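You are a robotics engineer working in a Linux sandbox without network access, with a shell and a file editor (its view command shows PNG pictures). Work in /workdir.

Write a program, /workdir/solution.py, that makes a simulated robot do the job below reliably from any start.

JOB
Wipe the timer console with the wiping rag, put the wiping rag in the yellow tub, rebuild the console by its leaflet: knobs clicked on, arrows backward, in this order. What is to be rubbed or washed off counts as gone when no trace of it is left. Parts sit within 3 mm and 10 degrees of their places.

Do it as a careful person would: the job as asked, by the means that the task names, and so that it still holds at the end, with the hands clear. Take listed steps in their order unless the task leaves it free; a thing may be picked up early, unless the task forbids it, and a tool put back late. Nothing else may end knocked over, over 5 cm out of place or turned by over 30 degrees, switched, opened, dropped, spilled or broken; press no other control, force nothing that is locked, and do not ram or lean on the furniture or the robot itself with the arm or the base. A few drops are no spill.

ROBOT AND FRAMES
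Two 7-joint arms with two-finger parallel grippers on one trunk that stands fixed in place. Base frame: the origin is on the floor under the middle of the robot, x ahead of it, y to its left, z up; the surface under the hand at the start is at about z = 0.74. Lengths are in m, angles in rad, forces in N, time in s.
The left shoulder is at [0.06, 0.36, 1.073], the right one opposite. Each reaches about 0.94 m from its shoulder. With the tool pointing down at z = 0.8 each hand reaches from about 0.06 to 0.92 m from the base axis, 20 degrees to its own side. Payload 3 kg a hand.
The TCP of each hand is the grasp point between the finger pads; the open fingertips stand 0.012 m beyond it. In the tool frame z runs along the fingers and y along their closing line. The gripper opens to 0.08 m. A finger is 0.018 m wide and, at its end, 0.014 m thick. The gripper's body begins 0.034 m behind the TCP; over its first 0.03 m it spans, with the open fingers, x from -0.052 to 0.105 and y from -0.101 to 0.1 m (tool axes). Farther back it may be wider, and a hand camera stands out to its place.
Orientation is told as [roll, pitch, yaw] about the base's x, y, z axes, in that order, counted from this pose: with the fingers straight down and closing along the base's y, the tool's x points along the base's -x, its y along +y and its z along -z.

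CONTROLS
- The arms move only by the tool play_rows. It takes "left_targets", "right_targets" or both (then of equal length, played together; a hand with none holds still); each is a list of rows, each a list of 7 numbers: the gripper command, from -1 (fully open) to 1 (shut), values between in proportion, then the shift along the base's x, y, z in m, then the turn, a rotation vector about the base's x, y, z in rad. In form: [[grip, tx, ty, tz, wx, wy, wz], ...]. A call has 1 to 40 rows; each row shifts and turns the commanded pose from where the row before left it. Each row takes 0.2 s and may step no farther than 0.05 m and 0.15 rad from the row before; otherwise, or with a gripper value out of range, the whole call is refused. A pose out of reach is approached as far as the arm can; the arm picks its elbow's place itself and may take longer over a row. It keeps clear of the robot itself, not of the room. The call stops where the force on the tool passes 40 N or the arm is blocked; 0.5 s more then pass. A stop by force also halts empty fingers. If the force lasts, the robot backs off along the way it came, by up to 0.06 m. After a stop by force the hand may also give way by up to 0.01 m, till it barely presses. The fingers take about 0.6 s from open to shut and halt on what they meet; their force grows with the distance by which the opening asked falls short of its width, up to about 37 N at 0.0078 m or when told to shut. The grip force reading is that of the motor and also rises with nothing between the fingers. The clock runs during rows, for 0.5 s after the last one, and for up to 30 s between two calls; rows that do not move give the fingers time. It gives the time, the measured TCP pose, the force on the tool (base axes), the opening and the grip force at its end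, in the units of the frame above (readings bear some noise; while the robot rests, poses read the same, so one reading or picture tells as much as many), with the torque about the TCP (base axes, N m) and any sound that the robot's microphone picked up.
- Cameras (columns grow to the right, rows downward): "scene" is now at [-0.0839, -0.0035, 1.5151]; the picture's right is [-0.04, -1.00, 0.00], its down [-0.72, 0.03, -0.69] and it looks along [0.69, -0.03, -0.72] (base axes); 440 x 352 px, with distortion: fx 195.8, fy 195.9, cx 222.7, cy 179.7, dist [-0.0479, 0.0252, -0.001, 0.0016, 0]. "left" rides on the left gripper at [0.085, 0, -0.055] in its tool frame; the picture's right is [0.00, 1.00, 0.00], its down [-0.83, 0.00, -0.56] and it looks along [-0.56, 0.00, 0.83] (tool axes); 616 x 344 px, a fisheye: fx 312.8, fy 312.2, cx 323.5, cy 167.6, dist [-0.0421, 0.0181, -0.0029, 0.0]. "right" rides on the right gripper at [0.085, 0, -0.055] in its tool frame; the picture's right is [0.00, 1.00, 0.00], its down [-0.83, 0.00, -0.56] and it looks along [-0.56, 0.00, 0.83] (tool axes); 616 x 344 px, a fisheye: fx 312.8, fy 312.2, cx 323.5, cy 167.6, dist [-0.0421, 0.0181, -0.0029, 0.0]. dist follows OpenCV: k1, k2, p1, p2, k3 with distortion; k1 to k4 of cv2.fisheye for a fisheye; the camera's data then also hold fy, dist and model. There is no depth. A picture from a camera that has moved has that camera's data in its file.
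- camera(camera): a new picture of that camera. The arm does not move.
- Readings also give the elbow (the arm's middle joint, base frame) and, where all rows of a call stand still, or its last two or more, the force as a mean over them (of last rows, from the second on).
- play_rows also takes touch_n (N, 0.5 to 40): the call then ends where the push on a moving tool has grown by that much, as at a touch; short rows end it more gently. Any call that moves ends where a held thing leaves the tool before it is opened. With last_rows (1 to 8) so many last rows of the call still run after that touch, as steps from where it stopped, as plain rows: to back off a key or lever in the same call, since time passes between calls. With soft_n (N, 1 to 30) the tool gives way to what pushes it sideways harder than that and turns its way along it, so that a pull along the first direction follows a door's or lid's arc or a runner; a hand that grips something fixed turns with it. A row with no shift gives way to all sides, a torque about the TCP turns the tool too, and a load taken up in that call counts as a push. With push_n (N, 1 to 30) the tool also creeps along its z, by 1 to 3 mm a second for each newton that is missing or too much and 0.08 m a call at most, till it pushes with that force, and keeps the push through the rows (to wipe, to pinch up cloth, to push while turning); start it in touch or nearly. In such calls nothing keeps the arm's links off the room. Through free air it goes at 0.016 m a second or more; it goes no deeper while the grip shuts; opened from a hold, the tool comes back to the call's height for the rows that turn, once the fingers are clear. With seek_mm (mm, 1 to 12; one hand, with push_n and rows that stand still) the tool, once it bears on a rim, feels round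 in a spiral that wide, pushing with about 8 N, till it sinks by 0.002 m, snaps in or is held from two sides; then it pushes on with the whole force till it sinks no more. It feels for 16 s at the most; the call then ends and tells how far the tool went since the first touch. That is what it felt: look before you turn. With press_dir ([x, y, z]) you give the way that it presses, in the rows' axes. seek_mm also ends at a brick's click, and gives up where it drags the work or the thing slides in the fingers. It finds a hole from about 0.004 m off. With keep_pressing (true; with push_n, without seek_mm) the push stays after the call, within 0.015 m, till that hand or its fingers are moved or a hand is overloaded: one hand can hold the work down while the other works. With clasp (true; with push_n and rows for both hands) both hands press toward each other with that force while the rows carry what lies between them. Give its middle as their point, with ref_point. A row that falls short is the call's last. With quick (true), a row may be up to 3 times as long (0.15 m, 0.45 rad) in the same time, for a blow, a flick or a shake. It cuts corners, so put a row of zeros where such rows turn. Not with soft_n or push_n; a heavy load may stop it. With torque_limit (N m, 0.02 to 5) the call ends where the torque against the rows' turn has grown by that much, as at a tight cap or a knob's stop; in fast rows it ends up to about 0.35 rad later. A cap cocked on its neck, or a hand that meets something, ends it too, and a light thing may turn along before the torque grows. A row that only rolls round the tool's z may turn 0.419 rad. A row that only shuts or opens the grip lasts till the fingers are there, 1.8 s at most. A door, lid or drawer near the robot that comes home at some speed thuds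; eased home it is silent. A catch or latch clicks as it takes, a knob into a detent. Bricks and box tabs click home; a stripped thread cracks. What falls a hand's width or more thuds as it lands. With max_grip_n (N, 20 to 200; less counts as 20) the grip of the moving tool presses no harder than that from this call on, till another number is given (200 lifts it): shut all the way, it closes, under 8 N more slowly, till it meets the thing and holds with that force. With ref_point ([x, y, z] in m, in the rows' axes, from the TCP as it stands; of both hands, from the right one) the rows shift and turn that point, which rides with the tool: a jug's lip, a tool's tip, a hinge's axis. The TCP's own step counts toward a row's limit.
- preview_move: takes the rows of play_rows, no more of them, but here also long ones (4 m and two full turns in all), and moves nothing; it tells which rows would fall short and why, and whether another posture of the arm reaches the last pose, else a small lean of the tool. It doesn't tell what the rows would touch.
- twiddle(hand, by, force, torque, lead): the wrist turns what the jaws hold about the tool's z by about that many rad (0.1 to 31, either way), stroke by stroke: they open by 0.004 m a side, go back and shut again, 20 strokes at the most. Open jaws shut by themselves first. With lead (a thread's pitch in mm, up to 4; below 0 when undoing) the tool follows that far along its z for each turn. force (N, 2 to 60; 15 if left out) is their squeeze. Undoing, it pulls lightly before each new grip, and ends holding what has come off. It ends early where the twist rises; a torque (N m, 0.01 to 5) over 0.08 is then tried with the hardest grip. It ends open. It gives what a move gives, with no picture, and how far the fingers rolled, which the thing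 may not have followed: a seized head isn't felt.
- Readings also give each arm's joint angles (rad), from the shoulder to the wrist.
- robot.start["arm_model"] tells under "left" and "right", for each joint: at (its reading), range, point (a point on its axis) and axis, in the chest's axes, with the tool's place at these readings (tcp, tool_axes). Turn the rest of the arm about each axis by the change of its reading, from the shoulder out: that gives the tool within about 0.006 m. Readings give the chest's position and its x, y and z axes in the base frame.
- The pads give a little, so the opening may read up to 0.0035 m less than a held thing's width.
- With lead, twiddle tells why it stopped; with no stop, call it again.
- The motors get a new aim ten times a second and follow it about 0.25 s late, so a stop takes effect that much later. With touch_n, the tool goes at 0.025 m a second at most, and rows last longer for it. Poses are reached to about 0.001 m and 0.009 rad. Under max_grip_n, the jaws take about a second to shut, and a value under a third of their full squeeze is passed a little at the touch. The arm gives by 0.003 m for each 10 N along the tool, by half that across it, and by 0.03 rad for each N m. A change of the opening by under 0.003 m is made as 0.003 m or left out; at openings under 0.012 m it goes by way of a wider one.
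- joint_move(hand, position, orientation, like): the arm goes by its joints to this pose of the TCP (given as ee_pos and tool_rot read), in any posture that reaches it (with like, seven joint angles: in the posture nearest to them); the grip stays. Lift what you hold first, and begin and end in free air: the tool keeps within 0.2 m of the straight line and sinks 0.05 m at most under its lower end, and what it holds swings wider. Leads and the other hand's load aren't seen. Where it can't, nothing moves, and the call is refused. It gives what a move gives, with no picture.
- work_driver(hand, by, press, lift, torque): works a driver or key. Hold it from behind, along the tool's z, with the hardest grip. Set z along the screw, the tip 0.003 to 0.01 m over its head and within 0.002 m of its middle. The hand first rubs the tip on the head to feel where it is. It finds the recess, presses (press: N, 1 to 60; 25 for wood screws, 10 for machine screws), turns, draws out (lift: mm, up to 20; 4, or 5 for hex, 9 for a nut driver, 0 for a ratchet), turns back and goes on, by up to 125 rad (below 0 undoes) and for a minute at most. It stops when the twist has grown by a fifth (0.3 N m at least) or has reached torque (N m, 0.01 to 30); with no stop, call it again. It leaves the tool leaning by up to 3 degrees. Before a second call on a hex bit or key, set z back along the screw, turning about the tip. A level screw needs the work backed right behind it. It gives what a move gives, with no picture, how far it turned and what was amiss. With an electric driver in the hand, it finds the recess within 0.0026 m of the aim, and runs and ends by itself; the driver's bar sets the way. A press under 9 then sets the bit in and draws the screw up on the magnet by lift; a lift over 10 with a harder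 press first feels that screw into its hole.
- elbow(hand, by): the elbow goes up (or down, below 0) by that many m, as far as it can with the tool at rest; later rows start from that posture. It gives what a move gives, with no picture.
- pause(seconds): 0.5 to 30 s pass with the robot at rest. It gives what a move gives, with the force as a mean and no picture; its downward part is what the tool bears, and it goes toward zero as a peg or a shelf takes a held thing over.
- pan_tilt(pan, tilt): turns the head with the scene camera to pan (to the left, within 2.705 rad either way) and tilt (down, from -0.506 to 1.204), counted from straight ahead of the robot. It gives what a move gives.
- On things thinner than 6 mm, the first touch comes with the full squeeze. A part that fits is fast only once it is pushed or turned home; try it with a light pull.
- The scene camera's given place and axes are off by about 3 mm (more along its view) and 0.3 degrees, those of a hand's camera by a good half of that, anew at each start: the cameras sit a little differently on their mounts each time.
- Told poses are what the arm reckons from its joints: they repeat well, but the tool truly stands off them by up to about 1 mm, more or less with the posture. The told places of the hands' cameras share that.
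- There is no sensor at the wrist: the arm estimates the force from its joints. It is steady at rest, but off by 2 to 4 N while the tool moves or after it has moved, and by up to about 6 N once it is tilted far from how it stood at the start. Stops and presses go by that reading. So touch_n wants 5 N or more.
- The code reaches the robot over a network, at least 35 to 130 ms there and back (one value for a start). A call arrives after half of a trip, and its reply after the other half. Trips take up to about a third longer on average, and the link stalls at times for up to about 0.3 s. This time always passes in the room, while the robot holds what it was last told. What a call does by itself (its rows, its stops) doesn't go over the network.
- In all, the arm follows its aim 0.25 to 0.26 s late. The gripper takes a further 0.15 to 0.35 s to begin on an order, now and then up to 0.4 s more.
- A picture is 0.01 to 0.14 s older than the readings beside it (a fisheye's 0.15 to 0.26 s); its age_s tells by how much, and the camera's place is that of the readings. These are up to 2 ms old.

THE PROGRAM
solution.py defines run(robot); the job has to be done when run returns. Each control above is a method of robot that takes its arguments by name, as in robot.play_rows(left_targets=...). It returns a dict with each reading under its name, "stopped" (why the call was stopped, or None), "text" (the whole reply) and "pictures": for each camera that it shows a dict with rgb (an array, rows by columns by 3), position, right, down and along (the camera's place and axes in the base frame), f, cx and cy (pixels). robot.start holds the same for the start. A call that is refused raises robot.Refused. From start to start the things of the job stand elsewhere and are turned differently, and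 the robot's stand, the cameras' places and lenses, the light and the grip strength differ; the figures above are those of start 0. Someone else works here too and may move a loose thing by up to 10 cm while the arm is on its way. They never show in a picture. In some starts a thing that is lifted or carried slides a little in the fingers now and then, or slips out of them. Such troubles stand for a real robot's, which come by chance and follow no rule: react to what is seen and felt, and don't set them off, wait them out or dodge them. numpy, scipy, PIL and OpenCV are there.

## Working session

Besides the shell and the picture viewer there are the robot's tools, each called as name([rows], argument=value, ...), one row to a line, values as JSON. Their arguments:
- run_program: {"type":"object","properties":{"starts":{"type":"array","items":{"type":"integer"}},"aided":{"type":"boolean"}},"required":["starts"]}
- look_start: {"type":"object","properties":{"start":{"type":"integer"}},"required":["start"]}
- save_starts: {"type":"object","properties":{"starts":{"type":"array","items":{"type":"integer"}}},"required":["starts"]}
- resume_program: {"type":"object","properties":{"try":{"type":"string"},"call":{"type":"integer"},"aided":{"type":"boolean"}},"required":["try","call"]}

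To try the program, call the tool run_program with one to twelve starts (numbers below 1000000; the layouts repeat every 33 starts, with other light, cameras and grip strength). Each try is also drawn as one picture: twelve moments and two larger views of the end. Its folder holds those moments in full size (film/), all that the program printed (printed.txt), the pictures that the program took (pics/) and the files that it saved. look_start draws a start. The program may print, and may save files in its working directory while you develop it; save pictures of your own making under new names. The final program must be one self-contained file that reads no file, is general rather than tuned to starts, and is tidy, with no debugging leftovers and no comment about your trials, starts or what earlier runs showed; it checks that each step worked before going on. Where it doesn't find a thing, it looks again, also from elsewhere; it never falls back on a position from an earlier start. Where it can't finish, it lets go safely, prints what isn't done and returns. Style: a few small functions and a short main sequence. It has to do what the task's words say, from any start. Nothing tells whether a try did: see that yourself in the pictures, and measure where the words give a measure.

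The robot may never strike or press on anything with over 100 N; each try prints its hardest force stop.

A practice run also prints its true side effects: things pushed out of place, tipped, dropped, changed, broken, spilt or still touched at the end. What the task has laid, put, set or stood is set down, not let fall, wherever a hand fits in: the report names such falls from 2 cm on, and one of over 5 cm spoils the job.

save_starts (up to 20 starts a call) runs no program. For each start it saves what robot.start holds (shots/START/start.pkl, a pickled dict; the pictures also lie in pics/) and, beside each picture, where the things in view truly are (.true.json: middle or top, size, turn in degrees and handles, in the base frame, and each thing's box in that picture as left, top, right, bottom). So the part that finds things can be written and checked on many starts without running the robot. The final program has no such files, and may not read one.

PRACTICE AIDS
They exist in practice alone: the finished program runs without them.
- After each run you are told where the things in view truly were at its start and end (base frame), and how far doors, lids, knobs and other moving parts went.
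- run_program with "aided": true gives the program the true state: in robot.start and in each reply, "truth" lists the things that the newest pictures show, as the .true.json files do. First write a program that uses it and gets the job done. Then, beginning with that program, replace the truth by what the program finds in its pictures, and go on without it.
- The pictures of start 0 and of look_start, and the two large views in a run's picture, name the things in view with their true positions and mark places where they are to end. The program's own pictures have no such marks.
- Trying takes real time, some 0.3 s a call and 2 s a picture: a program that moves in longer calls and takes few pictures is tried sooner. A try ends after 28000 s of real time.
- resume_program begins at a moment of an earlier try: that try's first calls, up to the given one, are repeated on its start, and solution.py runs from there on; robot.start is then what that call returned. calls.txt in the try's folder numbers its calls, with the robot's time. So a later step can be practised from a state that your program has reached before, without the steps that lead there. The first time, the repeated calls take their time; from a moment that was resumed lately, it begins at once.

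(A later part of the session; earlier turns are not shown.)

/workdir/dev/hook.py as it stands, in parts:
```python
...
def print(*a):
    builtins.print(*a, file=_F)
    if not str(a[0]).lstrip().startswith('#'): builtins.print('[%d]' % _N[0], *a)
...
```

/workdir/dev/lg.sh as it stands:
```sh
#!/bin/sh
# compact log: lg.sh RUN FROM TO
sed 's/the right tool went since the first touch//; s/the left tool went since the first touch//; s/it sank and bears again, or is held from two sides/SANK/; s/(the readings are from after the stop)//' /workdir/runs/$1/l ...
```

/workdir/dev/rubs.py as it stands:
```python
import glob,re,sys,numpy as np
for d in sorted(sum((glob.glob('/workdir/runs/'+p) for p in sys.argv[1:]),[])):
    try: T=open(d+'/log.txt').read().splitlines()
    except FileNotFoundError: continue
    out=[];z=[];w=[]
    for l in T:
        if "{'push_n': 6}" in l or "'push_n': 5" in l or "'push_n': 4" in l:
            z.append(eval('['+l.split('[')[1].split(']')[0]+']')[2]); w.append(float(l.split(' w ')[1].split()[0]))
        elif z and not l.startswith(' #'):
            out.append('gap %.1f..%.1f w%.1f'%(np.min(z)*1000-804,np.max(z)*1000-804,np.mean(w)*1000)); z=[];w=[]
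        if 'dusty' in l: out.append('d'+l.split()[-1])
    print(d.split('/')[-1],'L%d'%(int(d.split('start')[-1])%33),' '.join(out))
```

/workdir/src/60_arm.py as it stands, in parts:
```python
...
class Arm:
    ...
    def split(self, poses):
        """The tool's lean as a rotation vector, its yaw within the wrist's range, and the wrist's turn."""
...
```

run_program(starts=[318,314,299,300,301,302,303,304,306,308,309,310], aided=true)

```text
start 318: the program ran to its end; ended at 390 s after 236 calls; force stops 0; side effects: none; picture: runs/037_start318/film.png
truly, at the start (base frame, m): wiping rag middle [0.62, 0.522, 0.756], its own corners [[0.69, 0.497, 0.742], [0.693, 0.575, 0.755], [0.551, 0.544, 0.741], [0.644, 0.532, 0.76]], 23% lying open; timer console middle [0.497, -0.083, 0.784], turned 124.0 degrees; rag tub top [0.589, 0.325, 0.744], turned -74.0 degrees; blue dial middle [0.78, 0.057, 0.755], turned 11.0 degrees; green dial middle [0.782, 0.203, 0.753], turned -144.0 degrees; red dial middle [0.726, -0.143, 0.756], turned -173.0 degrees; timer knob middle [0.752, -0.057, 0.763], turned 54.0 degrees; timer knob middle [0.74, -0.275, 0.763], turned -10.0 degrees; timer knob middle [0.79, -0.33, 0.757], turned -48.0 degrees; yellow tub middle [0.589, 0.325, 0.767], turned -74.0 degrees; console parts board middle [0.645, -0.1, 0.753], turned -90.0 degrees; yellow t-shirt middle [0.826, 0.356, 0.775], its own corners (two of the hem, then the upper outer ends) [[0.921, 0.37, 0.742], [0.835, 0.39, 0.742], [0.749, 0.423, 0.741], [0.865, 0.269, 0.741]], the middle of its top edge [0.74, 0.306, 0.749], 22% lying open; teal t-shirt middle [0.739, -0.508, 0.769], its own corners (two of the hem, then the upper outer ends) [[0.794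, -0.492, 0.741], [0.781, -0.555, 0.741], [0.747, -0.608, 0.742], [0.694, -0.492, 0.741]], the middle of its top edge [0.744, -0.562, 0.767], 21% lying open
truly, at the end (base frame, m): wiping rag middle [0.559, 0.381, 0.766], its own corners [[0.544, 0.342, 0.745], [0.623, 0.331, 0.754], [0.563, 0.403, 0.745], [0.553, 0.337, 0.766]], 16% lying open; timer console middle [0.494, -0.083, 0.784], turned 124.0 degrees; rag tub top [0.587, 0.338, 0.744], turned -75.0 degrees; blue dial middle [0.513, -0.124, 0.796], turned 123.0 degrees; green dial middle [0.466, -0.053, 0.794], turned 124.0 degrees; red dial middle [0.419, 0.018, 0.791], turned 125.0 degrees; timer knob middle [0.466, -0.053, 0.809], turned 124.0 degrees; timer knob middle [0.419, 0.018, 0.807], turned 124.0 degrees; timer knob middle [0.513, -0.124, 0.812], turned 124.0 degrees
[236] Done.
[236] calls 236 pictures 43 lowest elbow 1.073 q1 2.499 cpu 22

start 314: the program ran to its end; ended at 459 s after 268 calls; force stops 0; side effects: none; picture: runs/037_start314/film.png
truly, at the start (base frame, m): wiping rag middle [0.62, 0.422, 0.756], its own corners [[0.69, 0.397, 0.742], [0.693, 0.475, 0.755], [0.551, 0.444, 0.741], [0.644, 0.431, 0.76]], 23% lying open; timer console middle [0.52, -0.186, 0.785], turned 114.0 degrees; rag tub top [0.597, 0.227, 0.744], turned -81.0 degrees; blue dial middle [0.731, -0.067, 0.756], turned 2.0 degrees; green dial middle [0.768, 0.092, 0.756], turned 131.0 degrees; red dial middle [0.755, -0.208, 0.756], turned -21.0 degrees; timer knob middle [0.703, -0.126, 0.763], turned 175.0 degrees; timer knob middle [0.747, -0.293, 0.763], turned -8.0 degrees; timer knob middle [0.786, -0.446, 0.758], turned -28.0 degrees; yellow tub middle [0.597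, 0.227, 0.767], turned -81.0 degrees; console parts board middle [0.645, -0.2, 0.753], turned -90.0 degrees; yellow t-shirt middle [0.826, 0.256, 0.775], its own corners (two of the hem, then the upper outer ends) [[0.922, 0.27, 0.742], [0.835, 0.29, 0.742], [0.75, 0.323, 0.741], [0.865, 0.169, 0.741]], the middle of its top edge [0.74, 0.206, 0.749], 22% lying open; teal t-shirt middle [0.739, -0.608, 0.769], its own corners (two of the hem, then the upper outer ends) [[0.793, -0.592, 0.741], [0.781, -0.655, 0.741], [0.747, -0.708, 0.742], [0.694, -0.592, 0.741]], the middle of its top edge [0.744, -0.662, 0.767], 21% lying open
truly, at the end (base frame, m): wiping rag middle [0.574, 0.228, 0.76], its own corners [[0.595, 0.268, 0.748], [0.535, 0.14, 0.761], [0.612, 0.246, 0.751], [0.585, 0.213, 0.773]], 19% lying open; timer console middle [0.526, -0.189, 0.785], turned 112.0 degrees; rag tub top [0.597, 0.227, 0.744], turned -81.0 degrees; blue dial middle [0.538, -0.233, 0.796], turned 112.0 degrees; green dial middle [0.506, -0.154, 0.796], turned 113.0 degrees; red dial middle [0.474, -0.076, 0.796], turned 112.0 degrees; timer knob middle [0.505, -0.154, 0.812], turned 112.0 degrees; timer knob middle [0.473, -0.076, 0.812], turned 112.0 degrees; timer knob middle [0.538, -0.233, 0.812], turned 113.0 degrees; door middle [0.151, 0.872, 0.999], turned to 0.0 degrees (shut 0.0, open 100.0)
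truly, parts that move: door turns from 0 (shut) to 100 (open) degrees: 0 at the start, 0 to 0 on the way, 0 at the end
[268] Done.
[268] calls 268 pictures 47 lowest elbow 1.0789 q1 2.035 cpu 25

start 299: the program ran to its end; ended at 447 s after 272 calls; force stops 0; side effects: none; picture: runs/037_start299/film.png
truly, at the start (base frame, m): wiping rag middle [0.67, 0.372, 0.756], its own corners [[0.74, 0.347, 0.742], [0.743, 0.425, 0.755], [0.601, 0.394, 0.741], [0.694, 0.381, 0.76]], 23% lying open; timer console middle [0.64, -0.25, 0.785], turned -90.0 degrees; rag tub top [0.643, 0.17, 0.744], turned -94.0 degrees; blue dial middle [0.755, -0.094, 0.756], turned 28.0 degrees; green dial middle [0.795, 0.043, 0.756], turned -123.0 degrees; red dial middle [0.781, -0.376, 0.756], turned -41.0 degrees; timer knob middle [0.778, -0.204, 0.763], turned 68.0 degrees; timer knob middle [0.835, -0.473, 0.758], turned 61.0 degrees; timer knob middle [0.773, -0.49, 0.763], turned -15.0 degrees; console parts board middle [0.695, -0.25, 0.753], turned -90.0 degrees; yellow tub middle [0.643, 0.17, 0.767], turned -94.0 degrees
truly, at the end (base frame, m): wiping rag middle [0.659, 0.184, 0.763], its own corners [[0.698, 0.129, 0.745], [0.729, 0.157, 0.758], [0.667, 0.213, 0.745], [0.671, 0.183, 0.787]], 19% lying open; timer console middle [0.64, -0.251, 0.785], turned -90.0 degrees; rag tub top [0.643, 0.17, 0.744], turned -94.0 degrees; blue dial middle [0.647, -0.206, 0.796], turned -89.0 degrees; green dial middle [0.647, -0.291, 0.796], turned -90.0 degrees; red dial middle [0.647, -0.376, 0.796], turned -90.0 degrees; timer knob middle [0.646, -0.291, 0.812], turned -90.0 degrees; timer knob middle [0.646, -0.206, 0.812], turned -90.0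 degrees; timer knob middle [0.646, -0.376, 0.812], turned -90.0 degrees; door middle [0.201, 0.822, 0.999], turned to 0.0 degrees (shut 0.0, open 100.0)
truly, parts that move: door turns from 0 (shut) to 100 (open) degrees: 0 at the start, 0 to 0 on the way, 0 at the end
[93] mount: the right hand did not get to its place
[272] Done.
[272] calls 272 pictures 49 lowest elbow 1.115 q1 1.056 cpu 25

start 300: the program ran to its end; ended at 397 s after 251 calls; force stops 0; side effects: none; picture: runs/037_start300/film.png
truly, at the start (base frame, m): wiping rag middle [0.67, 0.472, 0.756], its own corners [[0.74, 0.447, 0.742], [0.743, 0.525, 0.755], [0.601, 0.494, 0.741], [0.694, 0.482, 0.76]], 23% lying open; timer console middle [0.64, -0.15, 0.785], turned -90.0 degrees; rag tub top [0.659, 0.265, 0.744], turned -89.0 degrees; blue dial middle [0.772, 0.122, 0.756], turned 145.0 degrees; green dial middle [0.878, 0.162, 0.744], turned -164.0 degrees; red dial middle [0.819, -0.235, 0.756], turned -60.0 degrees; timer knob middle [0.783, -0.082, 0.763], turned -57.0 degrees; timer knob middle [0.837, -0.337, 0.758], turned -121.0 degrees; timer knob middle [0.802, -0.436, 0.763], turned -60.0 degrees; yellow tub middle [0.659, 0.265, 0.767], turned -89.0 degrees; console parts board middle [0.695, -0.15, 0.753], turned -90.0 degrees
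truly, at the end (base frame, m): wiping rag middle [0.664, 0.272, 0.763], its own corners [[0.688, 0.208, 0.745], [0.73, 0.268, 0.749], [0.661, 0.3, 0.745], [0.682, 0.266, 0.787]], 19% lying open; timer console middle [0.641, -0.149, 0.785], turned -90.0 degrees; rag tub top [0.659, 0.265, 0.744], turned -89.0 degrees; blue dial middle [0.647, -0.104, 0.796], turned -90.0 degrees; green dial middle [0.647, -0.189, 0.796], turned -92.0 degrees; red dial middle [0.647, -0.274, 0.796], turned -90.0 degrees; timer knob middle [0.647, -0.189, 0.812], turned -90.0 degrees; timer knob middle [0.647, -0.104, 0.812], turned -90.0 degrees; timer knob middle [0.647, -0.274, 0.812], turned -90.0 degrees
[251] Done.
[251] calls 251 pictures 43 lowest elbow 1.079 q1 1.216 cpu 22

start 301: the program ran to its end; ended at 323 s after 204 calls; force stops 0; side effects: none; picture: runs/037_start301/film.png
truly, at the start (base frame, m): wiping rag middle [0.62, 0.322, 0.756], its own corners [[0.69, 0.297, 0.742], [0.693, 0.375, 0.755], [0.551, 0.344, 0.741], [0.644, 0.332, 0.76]], 23% lying open; timer console middle [0.59, -0.3, 0.785], turned -90.0 degrees; rag tub top [0.602, 0.129, 0.744], turned -107.0 degrees; blue dial middle [0.77, -0.15, 0.756], turned 165.0 degrees; green dial middle [0.757, -0.008, 0.756], turned -1.0 degrees; red dial middle [0.761, -0.316, 0.756], turned 147.0 degrees; timer knob middle [0.698, -0.231, 0.763], turned -151.0 degrees; timer knob middle [0.715, -0.44, 0.763], turned 178.0 degrees; timer knob middle [0.636, -0.578, 0.763], turned -12.0 degrees; yellow tub middle [0.602, 0.129, 0.767], turned -107.0 degrees; yellow t-shirt middle [0.826, 0.156, 0.775], its own corners (two of the hem, then the upper outer ends) [[0.921, 0.17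, 0.742], [0.835, 0.19, 0.742], [0.749, 0.223, 0.741], [0.865, 0.069, 0.741]], the middle of its top edge [0.74, 0.106, 0.749], 22% lying open
truly, at the end (base frame, m): wiping rag middle [0.608, 0.141, 0.763], its own corners [[0.615, 0.078, 0.746], [0.658, 0.075, 0.752], [0.602, 0.172, 0.745], [0.623, 0.108, 0.775]], 18% lying open; timer console middle [0.591, -0.299, 0.785], turned -90.0 degrees; rag tub top [0.602, 0.129, 0.744], turned -107.0 degrees; blue dial middle [0.596, -0.254, 0.796], turned -90.0 degrees; green dial middle [0.597, -0.34, 0.796], turned -90.0 degrees; red dial middle [0.597, -0.425, 0.796], turned -90.0 degrees; timer knob middle [0.597, -0.424, 0.812], turned -90.0 degrees; timer knob middle [0.597, -0.339, 0.812], turned -89.0 degrees; timer knob middle [0.597, -0.254, 0.812], turned -91.0 degrees; door middle [0.15, 0.772, 0.999], turned to 0.0 degrees (shut 0.0, open 100.0)
truly, parts that move: door turns from 0 (shut) to 100 (open) degrees: 0 at the start, 0 to 0 on the way, 0 at the end
[204] Done.
[204] calls 204 pictures 39 lowest elbow 1.066 q1 2.389 cpu 19

start 302: the program ran to its end; ended at 387 s after 230 calls; force stops 0; side effects: none; picture: runs/037_start302/film.png
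truly, at the start (base frame, m): wiping rag middle [0.62, 0.422, 0.756], its own corners [[0.69, 0.397, 0.742], [0.693, 0.475, 0.755], [0.551, 0.444, 0.741], [0.644, 0.431, 0.76]], 23% lying open; timer console middle [0.59, -0.2, 0.785], turned -90.0 degrees; rag tub top [0.598, 0.224, 0.744], turned -92.0 degrees; blue dial middle [0.723, -0.05, 0.756], turned -55.0 degrees; green dial middle [0.673, 0.076, 0.756], turned 178.0 degrees; red dial middle [0.763, 0.056, 0.756], turned 37.0 degrees; timer knob middle [0.786, -0.173, 0.758], turned -173.0 degrees; timer knob middle [0.706, -0.367, 0.763], turned -170.0 degrees; timer knob middle [0.785, -0.491, 0.758], turned -103.0 degrees; console parts board middle [0.645, -0.2, 0.753], turned -90.0 degrees; yellow tub middle [0.598, 0.224, 0.767], turned -92.0 degrees; console leaflet middle [0.92, -0.2, 0.873], turned -90.0 degrees
truly, at the end (base frame, m): wiping rag middle [0.602, 0.235, 0.764], its own corners [[0.663, 0.194, 0.748], [0.68, 0.231, 0.75], [0.589, 0.272, 0.75], [0.614, 0.233, 0.791]], 18% lying open; timer console middle [0.59, -0.199, 0.785], turned -90.0 degrees; rag tub top [0.598, 0.224, 0.744], turned -92.0 degrees; blue dial middle [0.596, -0.154, 0.796], turned -90.0 degrees; green dial middle [0.596, -0.239, 0.796], turned -85.0 degrees; red dial middle [0.596, -0.324, 0.796], turned -89.0 degrees; timer knob middle [0.596, -0.324, 0.812], turned -90.0 degrees; timer knob middle [0.596, -0.239, 0.812], turned -90.0 degrees; timer knob middle [0.596, -0.154, 0.812], turned -90.0 degrees; door middle [0.151, 0.872, 0.999], turned to 0.0 degrees (shut 0.0, open 100.0)
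truly, parts that move: door turns from 0 (shut) to 100 (open) degrees: 0 at the start, 0 to 0 on the way, 0 at the end
[230] Done.
[230] calls 230 pictures 41 lowest elbow 1.0518 q1 1.187 cpu 22

start 303: the program ran to its end; ended at 410 s after 249 calls; force stops 0; side effects: none; picture: runs/037_start303/film.png
truly, at the start (base frame, m): wiping rag middle [0.62, 0.422, 0.756], its own corners [[0.69, 0.397, 0.742], [0.693, 0.475, 0.755], [0.551, 0.444, 0.741], [0.644, 0.432, 0.76]], 23% lying open; timer console middle [0.59, -0.2, 0.785], turned -90.0 degrees; rag tub top [0.591, 0.21, 0.744], turned -94.0 degrees; blue dial middle [0.706, -0.117, 0.756], turned -115.0 degrees; green dial middle [0.763, -0.015, 0.756], turned -70.0 degrees; red dial middle [0.723, -0.219, 0.756], turned 20.0 degrees; timer knob middle [0.786, -0.13, 0.758], turned 38.0 degrees; timer knob middle [0.785, -0.381, 0.758], turned 78.0 degrees; timer knob middle [0.753, -0.494, 0.763], turned 87.0 degrees; yellow tub middle [0.591, 0.21, 0.767], turned -94.0 degrees; console parts board middle [0.645, -0.2, 0.753], turned -90.0 degrees; yellow t-shirt middle [0.826, 0.256, 0.775], its own corners (two of the hem, then the upper outer ends) [[0.921, 0.27, 0.742], [0.835, 0.29, 0.742], [0.749, 0.323, 0.741], [0.865, 0.169, 0.741]], the middle of its top edge [0.74, 0.206, 0.749], 22% lying open
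truly, at the end (base frame, m): wiping rag middle [0.593, 0.221, 0.763], its own corners [[0.615, 0.159, 0.753], [0.66, 0.203, 0.763], [0.588, 0.278, 0.745], [0.602, 0.217, 0.79]], 19% lying open; timer console middle [0.591, -0.199, 0.785], turned -90.0 degrees; rag tub top [0.591, 0.21, 0.744], turned -94.0 degrees; blue dial middle [0.596, -0.154, 0.796], turned -90.0 degrees; green dial middle [0.597, -0.239, 0.796], turned -90.0 degrees; red dial middle [0.597, -0.324, 0.796], turned -91.0 degrees; timer knob middle [0.597, -0.239, 0.812], turned -90.0 degrees; timer knob middle [0.597, -0.154, 0.812], turned -90.0 degrees; timer knob middle [0.597, -0.324, 0.812], turned -90.0 degrees; door middle [0.15, 0.872, 0.999], turned to 0.0 degrees (shut 0.0, open 100.0)
truly, parts that move: door turns from 0 (shut) to 100 (open) degrees: 0 at the start, 0 to 0 on the way, 0 at the end
[249] Done.
[249] calls 249 pictures 43 lowest elbow 1.0911 q1 0.864 cpu 23

start 304: the program ran to its end; ended at 383 s after 234 calls; force stops 0; side effects: none; picture: runs/037_start304/film.png
truly, at the start (base frame, m): wiping rag middle [0.67, 0.472, 0.756], its own corners [[0.74, 0.447, 0.742], [0.743, 0.525, 0.755], [0.601, 0.494, 0.741], [0.694, 0.482, 0.76]], 23% lying open; timer console middle [0.64, -0.15, 0.785], turned -90.0 degrees; rag tub top [0.642, 0.277, 0.744], turned -91.0 degrees; blue dial middle [0.773, 0.0, 0.756], turned -55.0 degrees; green dial middle [0.852, 0.176, 0.744], turned -93.0 degrees; red dial middle [0.756, -0.299, 0.756], turned 171.0 degrees; timer knob middle [0.807, -0.081, 0.763], turned -116.0 degrees; timer knob middle [0.79, -0.385, 0.763], turned -138.0 degrees; timer knob middle [0.805, -0.447, 0.763],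 turned -8.0 degrees; yellow tub middle [0.642, 0.277, 0.767], turned -91.0 degrees; console parts board middle [0.695, -0.15, 0.753], turned -90.0 degrees; teal t-shirt middle [0.789, -0.558, 0.769], its own corners (two of the hem, then the upper outer ends) [[0.844, -0.542, 0.741], [0.831, -0.605, 0.741], [0.797, -0.658, 0.742], [0.744, -0.542, 0.741]], the middle of its top edge [0.794, -0.612, 0.767], 21% lying open
truly, at the end (base frame, m): wiping rag middle [0.646, 0.289, 0.763], its own corners [[0.683, 0.232, 0.745], [0.728, 0.284, 0.759], [0.623, 0.357, 0.745], [0.663, 0.289, 0.786]], 18% lying open; timer console middle [0.641, -0.15, 0.785], turned -90.0 degrees; rag tub top [0.642, 0.277, 0.744], turned -91.0 degrees; blue dial middle [0.646, -0.106, 0.796], turned -90.0 degrees; green dial middle [0.647, -0.191, 0.796], turned -89.0 degrees; red dial middle [0.647, -0.275, 0.796], turned -90.0 degrees; timer knob middle [0.646, -0.105, 0.812], turned -90.0 degrees; timer knob middle [0.647, -0.19, 0.812], turned -90.0 degrees; timer knob middle [0.647, -0.275, 0.812], turned -90.0 degrees
[91] mount: the right hand did not get to its place
[234] Done.
[234] calls 234 pictures 46 lowest elbow 1.0679 q1 0.857 cpu 23

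start 306: the program ran to its end; ended at 332 s after 206 calls; force stops 0; side effects: none; picture: runs/037_start306/film.png
truly, at the start (base frame, m): wiping rag middle [0.67, 0.472, 0.756], its own corners [[0.74, 0.447, 0.742], [0.743, 0.525, 0.755], [0.601, 0.494, 0.741], [0.694, 0.482, 0.76]], 23% lying open; timer console middle [0.64, -0.15, 0.785], turned -90.0 degrees; rag tub top [0.652, 0.264, 0.744], turned -87.0 degrees; blue dial middle [0.806, 0.011, 0.756], turned 44.0 degrees; green dial middle [0.807, 0.117, 0.756], turned -55.0 degrees; red dial middle [0.693, -0.431, 0.756], turned 58.0 degrees; timer knob middle [0.808, -0.07, 0.763], turned -55.0 degrees; timer knob middle [0.749, -0.306, 0.763], turned 148.0 degrees; timer knob middle [0.824, -0.436, 0.763], turned -44.0 degrees; yellow tub middle [0.652, 0.264, 0.767], turned -87.0 degrees; yellow t-shirt middle [0.876, 0.306, 0.775], its own corners (two of the hem, then the upper outer ends) [[0.971, 0.32, 0.742], [0.885, 0.34, 0.742], [0.799, 0.373, 0.741], [0.915, 0.219, 0.741]], the middle of its top edge [0.79, 0.256, 0.749], 22% lying open
truly, at the end (base frame, m): wiping rag middle [0.657, 0.274, 0.763], its own corners [[0.712, 0.243, 0.75], [0.738, 0.265, 0.758], [0.636, 0.344, 0.746], [0.668, 0.276, 0.791]], 18% lying open; timer console middle [0.641, -0.149, 0.785], turned -90.0 degrees; rag tub top [0.652, 0.264, 0.744], turned -87.0 degrees; blue dial middle [0.647, -0.104, 0.796], turned -89.0 degrees; green dial middle [0.647, -0.189, 0.796], turned -90.0 degrees; red dial middle [0.647, -0.275, 0.796], turned -89.0 degrees; timer knob middle [0.647, -0.104, 0.812], turned -90.0 degrees; timer knob middle [0.647, -0.189, 0.812], turned -90.0 degrees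; timer knob middle [0.647, -0.274, 0.812], turned -90.0 degrees
[206] Done.
[206] calls 206 pictures 38 lowest elbow 1.0681 q1 0.757 cpu 19

start 308: the program ran to its end; ended at 399 s after 248 calls; force stops 0; side effects: none; picture: runs/037_start308/film.png
truly, at the start (base frame, m): wiping rag middle [0.62, 0.372, 0.756], its own corners [[0.69, 0.347, 0.742], [0.693, 0.425, 0.755], [0.551, 0.394, 0.741], [0.644, 0.381, 0.76]], 23% lying open; timer console middle [0.59, -0.25, 0.785], turned -90.0 degrees; rag tub top [0.592, 0.154, 0.744], turned -90.0 degrees; blue dial middle [0.761, -0.109, 0.756], turned 72.0 degrees; green dial middle [0.715, -0.017, 0.756], turned 37.0 degrees; red dial middle [0.723, -0.325, 0.756], turned -70.0 degrees; timer knob middle [0.699, -0.217, 0.763], turned -124.0 degrees; timer knob middle [0.69, -0.431, 0.763], turned 10.0 degrees; timer knob middle [0.747, -0.522, 0.763], turned -103.0 degrees; yellow tub middle [0.592, 0.154, 0.767], turned -90.0 degrees; yellow t-shirt middle [0.826, 0.206, 0.775], its own corners (two of the hem, then the upper outer ends) [[0.922, 0.22, 0.742], [0.835, 0.24, 0.742], [0.75, 0.273, 0.741], [0.865, 0.119, 0.741]], the middle of its top edge [0.74, 0.156, 0.749], 22% lying open; console parts board middle [0.645, -0.25, 0.753], turned -90.0 degrees
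truly, at the end (base frame, m): wiping rag middle [0.594, 0.159, 0.763], its own corners [[0.616, 0.096, 0.758], [0.672, 0.136, 0.759], [0.583, 0.21, 0.745], [0.607, 0.157, 0.789]], 19% lying open; timer console middle [0.591, -0.25, 0.785], turned -90.0 degrees; rag tub top [0.592, 0.154, 0.744], turned -90.0 degrees; blue dial middle [0.597, -0.206, 0.796], turned -90.0 degrees; green dial middle [0.597, -0.29, 0.796], turned -90.0 degrees; red dial middle [0.597, -0.375, 0.796], turned -91.0 degrees; timer knob middle [0.597, -0.205, 0.812], turned -90.0 degrees; timer knob middle [0.597, -0.375, 0.812], turned -90.0 degrees; timer knob middle [0.597, -0.29, 0.812], turned -90.0 degrees; door middle [0.151, 0.822, 0.999], turned to 0.0 degrees (shut 0.0, open 100.0)
truly, parts that move: door turns from 0 (shut) to 100 (open) degrees: 0 at the start, 0 to 0 on the way, 0 at the end
[111] mount: the jaws missed the green dial
[248] Done.
[248] calls 248 pictures 47 lowest elbow 1.1489 q1 0.567 cpu 24

start 309: the program ran to its end; ended at 423 s after 256 calls; force stops 0; side effects: none; picture: runs/037_start309/film.png
truly, at the start (base frame, m): wiping rag middle [0.62, 0.322, 0.756], its own corners [[0.69, 0.297, 0.742], [0.693, 0.375, 0.755], [0.551, 0.344, 0.741], [0.644, 0.332, 0.76]], 23% lying open; timer console middle [0.59, -0.3, 0.785], turned -90.0 degrees; rag tub top [0.601, 0.115, 0.744], turned -89.0 degrees; blue dial middle [0.697, -0.043, 0.756], turned 95.0 degrees; green dial middle [0.785, -0.031, 0.753], turned 69.0 degrees; red dial middle [0.721, -0.196, 0.756], turned -174.0 degrees; timer knob middle [0.756, -0.277, 0.763], turned 28.0 degrees; timer knob middle [0.697, -0.463, 0.763], turned 58.0 degrees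; timer knob middle [0.635, -0.578, 0.763], turned 42.0 degrees; console parts board middle [0.645, -0.3, 0.753], turned -90.0 degrees; yellow tub middle [0.601, 0.115, 0.767], turned -89.0 degrees
truly, at the end (base frame, m): wiping rag middle [0.631, 0.12, 0.764], its own corners [[0.676, 0.064, 0.745], [0.686, 0.084, 0.799], [0.621, 0.197, 0.745], [0.642, 0.116, 0.788]], 17% lying open; timer console middle [0.591, -0.3, 0.785], turned -90.0 degrees; rag tub top [0.601, 0.115, 0.744], turned -89.0 degrees; blue dial middle [0.597, -0.254, 0.796], turned -90.0 degrees; green dial middle [0.597, -0.34, 0.796], turned -90.0 degrees; red dial middle [0.596, -0.426, 0.796], turned -90.0 degrees; timer knob middle [0.597, -0.34, 0.812], turned -90.0 degrees; timer knob middle [0.597, -0.425, 0.812], turned -90.0 degrees; timer knob middle [0.597, -0.255, 0.812], turned -90.0 degrees; door middle [0.15, 0.772, 0.999], turned to 0.0 degrees (shut 0.0, open 100.0)
truly, parts that move: door turns from 0 (shut) to 100 (open) degrees: 0 at the start, 0 to 0 on the way, 0 at the end
[218] mount: the jaws missed the knob
[256] Done.
[256] calls 256 pictures 49 lowest elbow 1.0998 q1 1.25 cpu 25

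start 310: the program ran to its end; ended at 361 s after 228 calls; force stops 0; side effects: none; picture: runs/037_start310/film.png
truly, at the start (base frame, m): wiping rag middle [0.62, 0.322, 0.756], its own corners [[0.69, 0.297, 0.742], [0.693, 0.375, 0.755], [0.551, 0.344, 0.741], [0.644, 0.331, 0.76]], 23% lying open; timer console middle [0.59, -0.3, 0.785], turned -90.0 degrees; rag tub top [0.601, 0.116, 0.744], turned -92.0 degrees; blue dial middle [0.699, -0.173, 0.756], turned -158.0 degrees; green dial middle [0.765, -0.04, 0.756], turned -127.0 degrees; red dial middle [0.761, -0.414, 0.756], turned -114.0 degrees; timer knob middle [0.788, -0.24, 0.757], turned 174.0 degrees; timer knob middle [0.764, -0.517, 0.763], turned -8.0 degrees; timer knob middle [0.769, -0.583, 0.763], turned 65.0 degrees; console parts board middle [0.645, -0.3, 0.753], turned -90.0 degrees; yellow tub middle [0.601, 0.116, 0.767], turned -92.0 degrees; teal t-shirt middle [0.739, -0.708, 0.769], its own corners (two of the hem, then the upper outer ends) [[0.793, -0.692, 0.741], [0.781, -0.755, 0.741], [0.747, -0.808, 0.742], [0.694, -0.692, 0.741]], the middle of its top edge [0.744, -0.762, 0.767], 21% lying open
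truly, at the end (base frame, m): wiping rag middle [0.601, 0.129, 0.764], its own corners [[0.624, 0.072, 0.747], [0.668, 0.069, 0.759], [0.599, 0.151, 0.745], [0.62, 0.097, 0.779]], 17% lying open; timer console middle [0.591, -0.3, 0.785], turned -90.0 degrees; rag tub top [0.601, 0.116, 0.744], turned -92.0 degrees; blue dial middle [0.597, -0.254, 0.796], turned -91.0 degrees; green dial middle [0.597, -0.339, 0.796], turned -90.0 degrees; red dial middle [0.597, -0.424, 0.796], turned -91.0 degrees; timer knob middle [0.597, -0.34, 0.812], turned -90.0 degrees; timer knob middle [0.597, -0.255, 0.812], turned -90.0 degrees; timer knob middle [0.597, -0.425, 0.812], turned -90.0 degrees; door middle [0.151, 0.772, 0.999], turned to 0.0 degrees (shut 0.0, open 100.0)
truly, parts that move: door turns from 0 (shut) to 100 (open) degrees: 0 at the start, 0 to 0 on the way, 0 at the end
[228] Done.
[228] calls 228 pictures 40 lowest elbow 1.113 q1 1.874 cpu 21
```

```bash
cd /workdir; python3 dev/rubs.py '037*'; python3 dev/sum.py '037*'; dev/lg.sh 037_start299 80 112 220;  dev/lg.sh 037_start304 80 108 220; dev/lg.sh 037_start318 76 112 220; dev/lg.sh 037_start308 98 112 220; dev/lg.sh 037_start309 205 219 220; grep -h UNWIND runs/037*/log.txt | cut -c1-170
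```

```text
037_start299 L2 gap 6.4..7.4 w6.2 d0
037_start300 L3 gap 7.0..7.8 w5.1 d7 d0
037_start301 L4 gap 7.1..9.5 w6.7 d0
037_start302 L5 gap 5.4..6.0 w5.7 d0
037_start303 L6 gap 6.5..7.1 w5.3 d0
037_start304 L7 gap 7.3..8.2 w5.4 d0
037_start306 L9 gap 6.4..7.3 w5.3 d0
037_start308 L11 gap 5.9..6.7 w5.2 d0
037_start309 L12 gap 5.6..6.5 w5.6 d0
037_start310 L13 gap 6.3..8.9 w6.8 d0
037_start314 L17 gap 10.5..13.2 w7.1 d2 d14 d0
037_start318 L21 gap 8.4..10.5 w5.5 d4 d0
037_start299 L2 #21 ragl0.0065 d0 tub[0.065] clingF !!mount: the right hand did not get to its place #149 setdown 0 #154 unwind #168 seek[0,-2,-3] #250 setdown 2
037_start300 L3 #20 ragl0.0054 d7 d0 tub[0.079] clingF #121 setdown 0 #126 unwind #167 unwind #205 seek[-3,0,-8] #228 setdown 1
037_start301 L4 #20 ragl0.0073 d0 tub[0.059] clingF #204 unwind
037_start302 L5 #20 ragl0.0064 d0 tub[0.061] clingF #103 unwind #163 setdown 7 #207 locerr10 #230 unwind
037_start303 L6 #21 ragl0.0062 d0 tub[0.063] clingF #186 setdown 1 #226 setdown 3
037_start304 L7 #20 ragl0.006 d0 tub[0.053] clingF !!mount: the right hand did not get to its place
037_start306 L9 #20 ragl0.0065 d0 tub[0.075] clingF #141 unwind #158 seek[-2,1,-8] #176 slid5(q0.094)
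037_start308 L11 #21 ragl0.0064 d0 tub[0.029] clingF !!mount: the jaws missed the green dial #185 setdown 0
037_start309 L12 #27 ragl0.0059 d0 tub[0.054] clingF #124 setdown 1 !!mount: the jaws missed the knob #256 unwind
037_start310 L13 #21 ragl0.0076 d0 tub[0.052] clingF #75 unwind #98 seek[-1,0,-8] #140 seek[-2,-1,-10] #183 setdown 2 #221 seek[-1,1,-8] #228 unwind
037_start314 L17 #21 ragl0.0062 clingF #47 ragr0.0081 d2 d14 d0 tub[0.103] clingF #129 locerr5 #168 unwind #230 locerr5 #233 locerr5 #245 setdown 2 #251 locerr5 #268 unwind
037_start318 L21 #27 ragl0.0065 d4 d0 tub[0.063] clingF #107 seek[0,0,-8] #126 slid2(q0.015) #150 setdown 1 #229 seek[-2,-2,-8] #236 unwind
#80 tub [0.216, 0.204, 0.222, 0.104, 0.232] [0.64  0.172]
#80 survey True [0.639, -0.249, 0.792] yaw -90 tilt 0 | err [-1.2, 0.6, 0.0] yaw 0 truetilt 0 {'red': [[0.78, -0.38]], 'green': [[0.79, 0.05]], 'blue': [[0.75, -0.09]], 'knob': [[0.77, -0.49], [0.84, -0.47], [0.78, -0.21
#83 locate red [0.172] [0.78, -0.375, 0.756] yaw -41 tilt 0 | err [-0.9, 0.7, 0.5] yaw 0 truetilt 0
#86 locate red [0.166, 0.166] [0.78, -0.376, 0.756] yaw -41 tilt 0 | err [-1.4, -0.1, 0.5] yaw -0 truetilt 0
 #91 t160 r {'touch_n': 8} [0.7796, -0.3763, 0.7655] F [0.0, 1.4, 0.6] w 0.076 
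#92 GRIP right red [0.7796, -0.3764, 0.7655] yaw 34 pitch 0 roll -0 w 0.0516 slant 0
 #93 t164 r {} [0.7383, -0.3765, 0.8471] F [0.2, 0.9, -0.5] w 0.0254 the held thing left the tool
mount: the right hand did not get to its place
#109 tub [0.22, 0.093, 0.231, 0.237, 0.185] [0.643 0.17 ]
#109 survey True [0.639, -0.249, 0.792] yaw -90 tilt 0 | err [-1.4, 0.6, 0.0] yaw 0 truetilt 0 {'red': [[0.76, -0.38]], 'green': [[0.79, 0.05]], 'blue': [[0.75, -0.09]], 'knob': [[0.77, -0.49], [0.78, -0.21], [0.84, -0.4
Done.
calls 272 pictures 49 lowest elbow 1.115 q1 1.056 cpu 25
#82 locate red [0.185] [0.756, -0.299, 0.756] yaw 172 tilt 0 | err [0.3, -0.1, 0.5] yaw 1 truetilt 0
#85 locate red [0.181, 0.181] [0.757, -0.298, 0.756] yaw 172 tilt 0 | err [1.4, 1.1, 0.5] yaw 1 truetilt 0
 #89 t150 r {'touch_n': 8} [0.758, -0.2979, 0.7656] F [0.0, 0.7, 0.9] w 0.0759 
#90 GRIP right red [0.758, -0.298, 0.7657] yaw 7 pitch -0 roll -0 w 0.0516 slant 0
 #91 t156 r {} [0.6476, -0.2742, 0.8651] F [0.6, -0.6, -0.4] w 0.0414 the held thing left the tool
mount: the right hand did not get to its place
#107 tub [0.201, 0.055, 0.229, 0.245, 0.23] [0.64  0.277]
#107 survey True [0.642, -0.15, 0.792] yaw -90 tilt 0 | err [2.4, -0.2, 0.0] yaw 0 truetilt 0 {'red': [[0.65, -0.27]], 'green': [[0.85, 0.17]], 'blue': [[0.77, 0.0]], 'knob': [[0.81, -0.45], [0.79, -0.38], [0.81, -0.08],
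Done.
calls 234 pictures 46 lowest elbow 1.0679 q1 0.857 cpu 23
#78 clings False [([0.559, 0.381, 0.766], 0.804)]
#89 tub [0.159, 0.225, 0.139, 0.017, 0.144] [0.586 0.334]
#89 survey True [0.493, -0.082, 0.792] yaw 124 tilt 4 | err [-3.5, 0.7, 0.6] yaw 0 truetilt 4 {'red': [[0.72, -0.14]], 'green': [[0.78, 0.2]], 'blue': [[0.78, 0.06]], 'knob': [[0.74, -0.28], [0.75, -0.06], [0.79, -0.33],
#92 locate red [0.189] [0.725, -0.142, 0.756] yaw -173 tilt 0 | err [-0.7, 1.2, 0.5] yaw 0 truetilt 0
#95 locate red [0.177, 0.177] [0.726, -0.145, 0.756] yaw -173 tilt 0 | err [0.2, -2.3, 0.5] yaw 0 truetilt 0
 #100 t164 r {'touch_n': 8} [0.7259, -0.1449, 0.7653] F [2.0, 0.0, 1.2] w 0.0761 
#101 GRIP right red [0.7259, -0.1449, 0.7654] yaw 75 pitch -0 roll -0 w 0.0523 slant 0
#103 console [0.231] [0.494, -0.082, 0.792] yaw 124 tilt 4 | err [-2.3, 0.8, 0.6] yaw 0 truetilt 4
#103 in_hand red [0.102, 0.102] moved [0.1, -0.6, -0.5] [0.417, 0.018, 0.852] yaw 123 tilt 2 | err [-2.2, -0.9, -0.3] yaw -0 truetilt 3
#103 aim red [0.4173, 0.018, 0.8] yaw 13 pitch -5 roll 0
 #105 t172 r {'touch_n': 7} [0.4176, 0.0182, 0.8075] F [1.3, -0.3, 1.4] w 0.0523 TOUCH
 #106 t174 r {'push_n': 9} [0.4175, 0.0182, 0.8073] F [-1.0, -2.5, 9.0] w 0.0523 
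 #107 t177 r {'push_n': 9, 'seek_mm': 4} [0.4172, 0.0187, 0.7992] F [1.2, 1.0, 0.9] w 0.0523 SANK : [-0.0002, 0.0005, -0.008]
#111 console [0.224] [0.492, -0.082, 0.792] yaw 124 tilt 4 | err [-4.0, 0.3, 0.6] yaw 0 truetilt 4
#111 seated red red True [0.224, 0.147] [0.417, 0.018, 0.792] yaw 124 tilt 4 | err [-3.2, 0.4, 0.6] yaw -1 truetilt 4
Done.
calls 236 pictures 43 lowest elbow 1.073 q1 2.499 cpu 22
#99 console [0.302] [0.589, -0.251, 0.792] yaw -90 tilt 0 | err [-1.3, -0.8, 0.0] yaw 0 truetilt 0
#99 seated red red True [0.302, 0.152] [0.595, -0.376, 0.796] yaw -90 tilt 0 | err [-1.7, -0.7, 0.5] yaw 1 truetilt 0
#102 locate green [0.189] [0.714, -0.018, 0.756] yaw 36 tilt 0 | err [-0.6, -0.6, 0.5] yaw -1 truetilt 0
#105 locate green [0.174, 0.174] [0.715, -0.018, 0.756] yaw 37 tilt 0 | err [-0.1, -1.2, 0.5] yaw -0 truetilt 0
 #110 t183 r {'touch_n': 8} [0.7148, -0.0181, 0.7654] F [1.2, 2.1, 0.4] w 0.076 
mount: the jaws missed the green dial
Done.
calls 248 pictures 47 lowest elbow 1.1489 q1 0.567 cpu 24
#206 console [0.323] [0.588, -0.301, 0.792] yaw -90 tilt 0 | err [-1.7, -1.2, 0.0] yaw 0 truetilt 0
#206 seated knob green True [0.323, 0.19] [0.594, -0.341, 0.812] yaw -90 tilt 0 | err [-1.7, -1.2, -0.0] yaw 0 truetilt 0
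#209 locate knob [0.155] [0.634, -0.578, 0.763] yaw 42 tilt 0 | err [-1.4, -0.3, -0.0] yaw 0 truetilt 0
#212 locate knob [0.157, 0.157] [0.636, -0.578, 0.763] yaw 41 tilt 0 | err [1.3, -0.0, -0.0] yaw -1 truetilt 0
 #217 t348 r {'touch_n': 8} [0.6369, -0.5773, 0.7713] F [-0.5, 1.8, 1.2] w 0.0263 
mount: the jaws missed the knob
Done.
calls 256 pictures 49 lowest elbow 1.0998 q1 1.25 cpu 25
 #154 UNWIND left [0.257, -0.997, -0.543, 2.697, -0.449, 1.389, 0.028] -> [-0.147, -0.869, -0.229, 2.717, -0.178, 1.288, -0.246] None
 #126 UNWIND left [0.112, -0.944, -0.438, 2.714, -0.356, 1.337, -0.075] -> [-0.147, -0.874, -0.23, 2.724, -0.182, 1.281, -0.25] None
 #167 UNWIND left [0.386, -1.07, -0.627, 2.691, -0.548, 1.445, 0.131] -> [-0.15, -0.873, -0.223, 2.726, -0.183, 1.278, -0.241] None
 #204 UNWIND right [-2.389, 1.353, 2.342, 2.642, -0.782, 1.709, 0.394] -> [-0.147, -0.869, -0.223, 2.719, -0.182, 1.29, -0.243] None
 #103 UNWIND right [0.466, -1.124, -0.675, 2.679, -0.6, 1.497, 0.185] -> [-0.145, -0.878, -0.23, 2.723, -0.185, 1.285, -0.237] None
 #230 UNWIND right [-1.187, -1.051, 0.606, 2.693, 0.52, 1.429, -0.934] -> [-0.147, -0.876, -0.227, 2.724, -0.183, 1.281, -0.243] None
 #141 UNWIND left [0.258, -1.0, -0.538, 2.698, -0.456, 1.391, 0.037] -> [-0.141, -0.874, -0.229, 2.719, -0.183, 1.288, -0.234] None
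 #256 UNWIND right [-1.25, -1.089, 0.648, 2.686, 0.565, 1.464, -0.979] -> [-0.148, -0.873, -0.222, 2.724, -0.182, 1.278, -0.241] None
 #75 UNWIND left [0.164, -0.962, -0.473, 2.707, -0.391, 1.356, -0.026] -> [-0.134, -0.876, -0.239, 2.721, -0.188, 1.288, -0.23] None
 #228 UNWIND right [0.51, -1.157, -0.696, 2.679, -0.634, 1.524, 0.225] -> [-0.152, -0.876, -0.223, 2.726, -0.183, 1.281, -0.236] None
 #168 UNWIND left [2.035, 1.016, -2.588, 2.702, 0.468, 1.401, -0.876] -> [-0.148, -0.874, -0.222, 2.724, -0.182, 1.288, -0.236] None
 #268 UNWIND right [-0.942, -0.942, 0.428, 2.709, 0.358, 1.346, -0.763] -> [-0.147, -0.88, -0.225, 2.723, -0.175, 1.286, -0.243] None
 #236 UNWIND right [-2.499, 1.253, 2.382, 2.66, -0.71, 1.616, 0.318] -> [-0.15, -0.869, -0.218, 2.719, -0.171, 1.29, -0.243] None
```

```bash
cd /workdir; python3 - <<'E'
import glob,re
rows=[]
for d in sorted(glob.glob('runs/0[23]*')):
    try: T=open(d+'/log.txt').read().splitlines()
    except FileNotFoundError: continue
    if int(d.split('/')[1][:3])<20: continue
    o=[]
    for i,l in enumerate(T):
        if 'GRIP' in l and 'rag' not in l:
            nxt=' '.join(T[i+1:i+4])
            slip='left the tool' in nxt or 'slipped' in nxt
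            o.append(l.split()[2][0]+l.split()[3][0]+'%.1f'%(1000*float(l.split(' w ')[1].split()[0]))+('!!' if slip else ''))
    if o: print(d[5:],' '.join(o))
E
dev/lg.sh 037_start318 60 80 220 | grep -v push_n; grep -A12 'jaws missed' runs/037_start308/log.txt | cut -c1-200 | head -8; grep -A12 'jaws missed' runs/037_start309/log.txt | cut -c1-200 | head -8
```

```text
023_start104 rr52.8 rg52.4 rb52.8 rk30.8 rk11.4 rk11.4 rk11.4
023_start105 rr52.4 rg52.4 rb52.4 rk30.2 rk31.2 rk11.4 rk11.2 rk11.6
023_start106 rr51.6 lg52.6 lb52.6 rk11.6 rk11.6 rk11.6
023_start107 rr53.0 lg52.6 rb52.3!! rb51.5 rk11.4 rk11.6 rk11.4 rk11.6
023_start110 rr52.9 rg52.6 rb51.1 rk31.0 rk11.5 rk11.5
023_start111 rr51.5 rg52.2 rg52.6 rb52.6 rk11.6 rk11.6 rk11.6!! rk11.6
023_start112 rr53.0 rg53.0 rb51.5 rk11.5 rk30.2 rk11.5 rk11.5
023_start113 rr51.5 rg51.5 rb51.5 rk11.5 rk11.5 rk11.5 rk11.5
023_start128 rr52.9 lg52.6 rg51.8 rb51.5 rb53.3 rk31.0 rk11.5 rk31.7 rk31.0 rk12.2 rk11.5
023_start131 rr51.5 lg52.2 rb52.8 rk11.4 rk11.4 rk30.6 rk11.4
024_start128 rk11.5 lk11.5 rk11.2 lk11.5 rk31.3 rk11.5 rk11.5 rk11.5 rk11.5 rk11.5 lk11.2 lk11.5
026_start114 rr51.6 rg52.8 rg53.2 rb51.6 rb52.8 rk11.6 rk11.6 rk11.2
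026_start115 rr51.5 lg51.3 rg51.5 rb53.0 rk11.6 rk30.6 rk11.6
026_start117 rr52.8 rg52.8 rb53.3 rk30.7 rk11.7 rk11.7
026_start118 rr53.0 lg52.5 lb53.0 rk11.5 rk11.5 rk31.0
026_start119 rr52.5 lg52.2 rg53.1 rb52.8 lb52.5 rk11.5 rk11.5 rk11.5
026_start121 rr53.1 rg52.7 rb51.7 rk11.5!! rk11.5 rk11.5 rk11.5
026_start122 rr52.6 lg51.1 rg52.9 rb51.5 rb52.9 rk11.5 rk11.5 rk11.5
026_start123 rr52.5 lg53.3 lb52.5 rk11.5 rk11.1 rk11.5 rk11.5
026_start125 rr53.1 rg53.1 rg52.7 rb52.6 rk11.5 rk11.7!! rk11.5 rk11.5
026_start126 rr52.9 rr52.5 lg52.2 rg51.4 rb52.2 rk11.5 rk11.5 rk11.5
026_start129 rr52.5 rg52.6 rb52.5 rk11.6 rk11.6 rk11.6
026_start130 rr52.2 lg52.0 rg52.6!! rg53.1 rb52.4 rk11.5!! rk11.4 rk11.5 rk11.5 rk11.5
029_start165 rr52.4 rg52.4 rb53.0 rk30.4 rk11.4 rk31.0 lk30.8 rk11.4 rk11.4
029_start166 rr51.6 lg51.3 rb52.5 rk11.3 rk11.3 rk11.3 rk11.3
029_start173 rr53.1 lg52.6 rb51.7 rb51.5 rk11.6 rk11.3 rk11.6 rk11.6
029_start175 rr53.1 lg51.5 rg51.5 rb52.5!! rb52.2 rb52.5 rk11.5 rk11.5 rk11.5
029_start182 rr51.5 lg53.0 rb52.7 rk11.5 rk11.5 rk30.5 rk11.5
029_start184 rr52.6 lg52.5 lb53.1 rk11.5 rk11.5 rk11.5
029_start186 rr52.5 lg52.8 lb51.3 lb53.1 rk11.3 rk11.6 rk11.3
029_start192 rr53.3 lg52.6 rg51.8 rb52.6 rk11.5 rk11.5 rk31.0!! rk31.0!! rk30.6 rk11.5
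029_start194 rr51.7 lg52.5 rg52.5 rb52.9 rb53.0 rk11.1 rk31.5 rk11.6 rk30.9 rk12.1 rk11.6
029_start196 rr52.5 lg52.5 rg52.5 rb51.5 rk11.5 rk11.5 rk11.5 rk11.5
031_start199 rr51.6 lg52.5 rb52.5 rk11.7 rk11.7 rk11.7
031_start208 rr53.0 lg52.6 rg52.6 rb52.6 rb51.9 rk11.7 rk11.7 rk11.7
031_start215 rr51.5 lg52.3 rb52.6 rk11.3 rk11.3 rk31.2 rk11.3
031_start219 rr52.9 lg52.9 lb51.3 lb52.4 rk11.4 rk11.4 rk11.4
031_start223 rr52.4 rg53.0 rg52.7 rb51.7 rk11.6 rk11.6!! rk11.6 rk11.6
031_start225 rr52.8 lg52.2 rg51.6 rb52.2 rk11.3 rk11.3 rk11.6
031_start226 rr52.7 lg52.7 rb52.9 rk11.5 rk11.5 rk11.5
031_start229 rr52.4!! rr51.4 rg52.0 rg51.6 rb51.4 rk11.5 rk11.5 rk11.2 rk11.5
031_start248 rr52.7 lg53.0 lg52.6 rg52.8 rb52.7 rk11.6 rk11.6 rk11.6 rk11.6
031_start252 rr51.6 lg52.8 lb51.6!! rb51.6 rk11.5 rk11.3 lk11.5 rk11.5
037_start299 rr51.6!! rr52.6 lg52.8 rg51.7 rb52.6 rk11.6 rk11.6 rk11.4 rk11.6
037_start300 rr52.5 lg52.8 rg52.8 lb52.5 rk11.5 rk11.5 rk11.8 rk11.5
037_start301 rr51.5 rg52.5 rb52.5 rk11.5 rk11.5 rk11.5
037_start302 rr52.9 rg52.6 rb53.2 rk30.8 rk11.6 rk11.6 rk11.8
037_start303 rr52.7 rg51.5 rb51.5 rk11.5 rk30.6 rk11.5 rk11.5 lk11.5
037_start304 rr51.6!! rr52.5 lg53.1 lb52.5 rk11.7 rk11.7 rk11.4
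037_start306 rr52.4 lg52.4 lb52.8 rk11.8 rk11.8 rk11.4
037_start308 rr52.4 rg51.6 rb51.6 rk30.4 rk11.6 rk11.6 rk11.6
037_start309 rr51.5 rg52.1 rg52.4 rb52.4 rk11.5 rk11.5 rk10.9
037_start310 rr53.3 rg52.6 rb51.5 rk11.5 rk30.6 rk11.5 rk11.5
037_start314 rr52.4 lg52.4 rb52.7 rk11.6 rk11.6 rk11.3 rk11.6
037_start318 rr52.3 lg52.8 lb52.1 lb52.6 rk11.5 rk11.5 rk11.5
#62 console [0.254] [0.494, -0.084, 0.791] yaw 124 tilt 4 | err [-2.5, -0.6, 0.2] yaw 0 truetilt 4
#62 dusty 4
#65 console [0.343] [0.495, -0.086, 0.791] yaw 124 tilt 4 | err [-1.0, -3.2, 0.2] yaw 0 truetilt 4
#65 dusty 0
#65 tub [] None
#69 sight_tub [0.063] [0.571 0.387] [[0.589, 0.325, 0.767]]
 #73 t128 l {'touch_n': 6} [0.5713, 0.3856, 0.7779] F [0.4, -0.3, 0.3] w 0.0053 
#78 clings False [([0.559, 0.381, 0.766], 0.804)]
Done.
calls 236 pictures 43 lowest elbow 1.073 q1 2.499 cpu 22
mount: the jaws missed the green dial
#125 tub [0.165, 0.085, 0.225, 0.177, 0.229] [0.591 0.151]
#125 survey True [0.588, -0.252, 0.792] yaw -90 tilt 0 | err [-2.0, -2.4, 0.0] yaw 0 truetilt 0 {'red': [[0.6, -0.38]], 'green': [[0.69, -0.08]], 'blue': [[0.76, -0.11]], 'knob': [[0.69, -0.44], [0.74
#129 locate green [0.175] [0.69, -0.076, 0.756] yaw 38 tilt 0 | err [0.4, -2.0, 0.5] yaw 1 truetilt 0
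#132 locate green [0.165, 0.165] [0.691, -0.074, 0.756] yaw 38 tilt 0 | err [0.8, 0.3, 0.5] yaw 1 truetilt 0
 #137 t227 r {'touch_n': 8} [0.6899, -0.0739, 0.7657] F [0.4, 0.3, 0.8] w 0.0756 
#138 GRIP right green [0.6903, -0.0736, 0.766] yaw 173 pitch 0 roll 0 w 0.0516 slant -0
#140 console [0.222] [0.59, -0.251, 0.792] yaw -90 tilt 0 | err [-0.2, -0.5, 0.0] yaw 0 truetilt 0
mount: the jaws missed the knob
#232 tub [0.185, 0.059, 0.151, 0.138, 0.17] [0.6   0.114]
#232 survey True [0.587, -0.301, 0.792] yaw -90 tilt 0 | err [-2.9, -1.4, 0.0] yaw 0 truetilt 0 {'red': [[0.59, -0.43]], 'green': [[0.59, -0.34]], 'blue': [[0.59, -0.26]], 'knob': [[0.58, -0.56], [0.3
#236 locate knob [0.143] [0.578, -0.556, 0.763] yaw 29 tilt 0 | err [-2.6, -0.6, -0.0] yaw -1 truetilt 0
#239 locate knob [0.133, 0.133] [0.579, -0.553, 0.763] yaw 31 tilt 0 | err [-2.1, 1.6, -0.0] yaw 1 truetilt 0
 #244 t393 r {'touch_n': 8} [0.5788, -0.5528, 0.7769] F [-0.6, 1.3, 2.4] w 0.044 
#245 GRIP right knob [0.5788, -0.5529, 0.7769] yaw -89 pitch 10 roll 0 w 0.0109 slant 10
#247 console [0.321] [0.591, -0.299, 0.792] yaw -90 tilt 0 | err [0.8, 0.6, 0.0] yaw 0 truetilt 0
```

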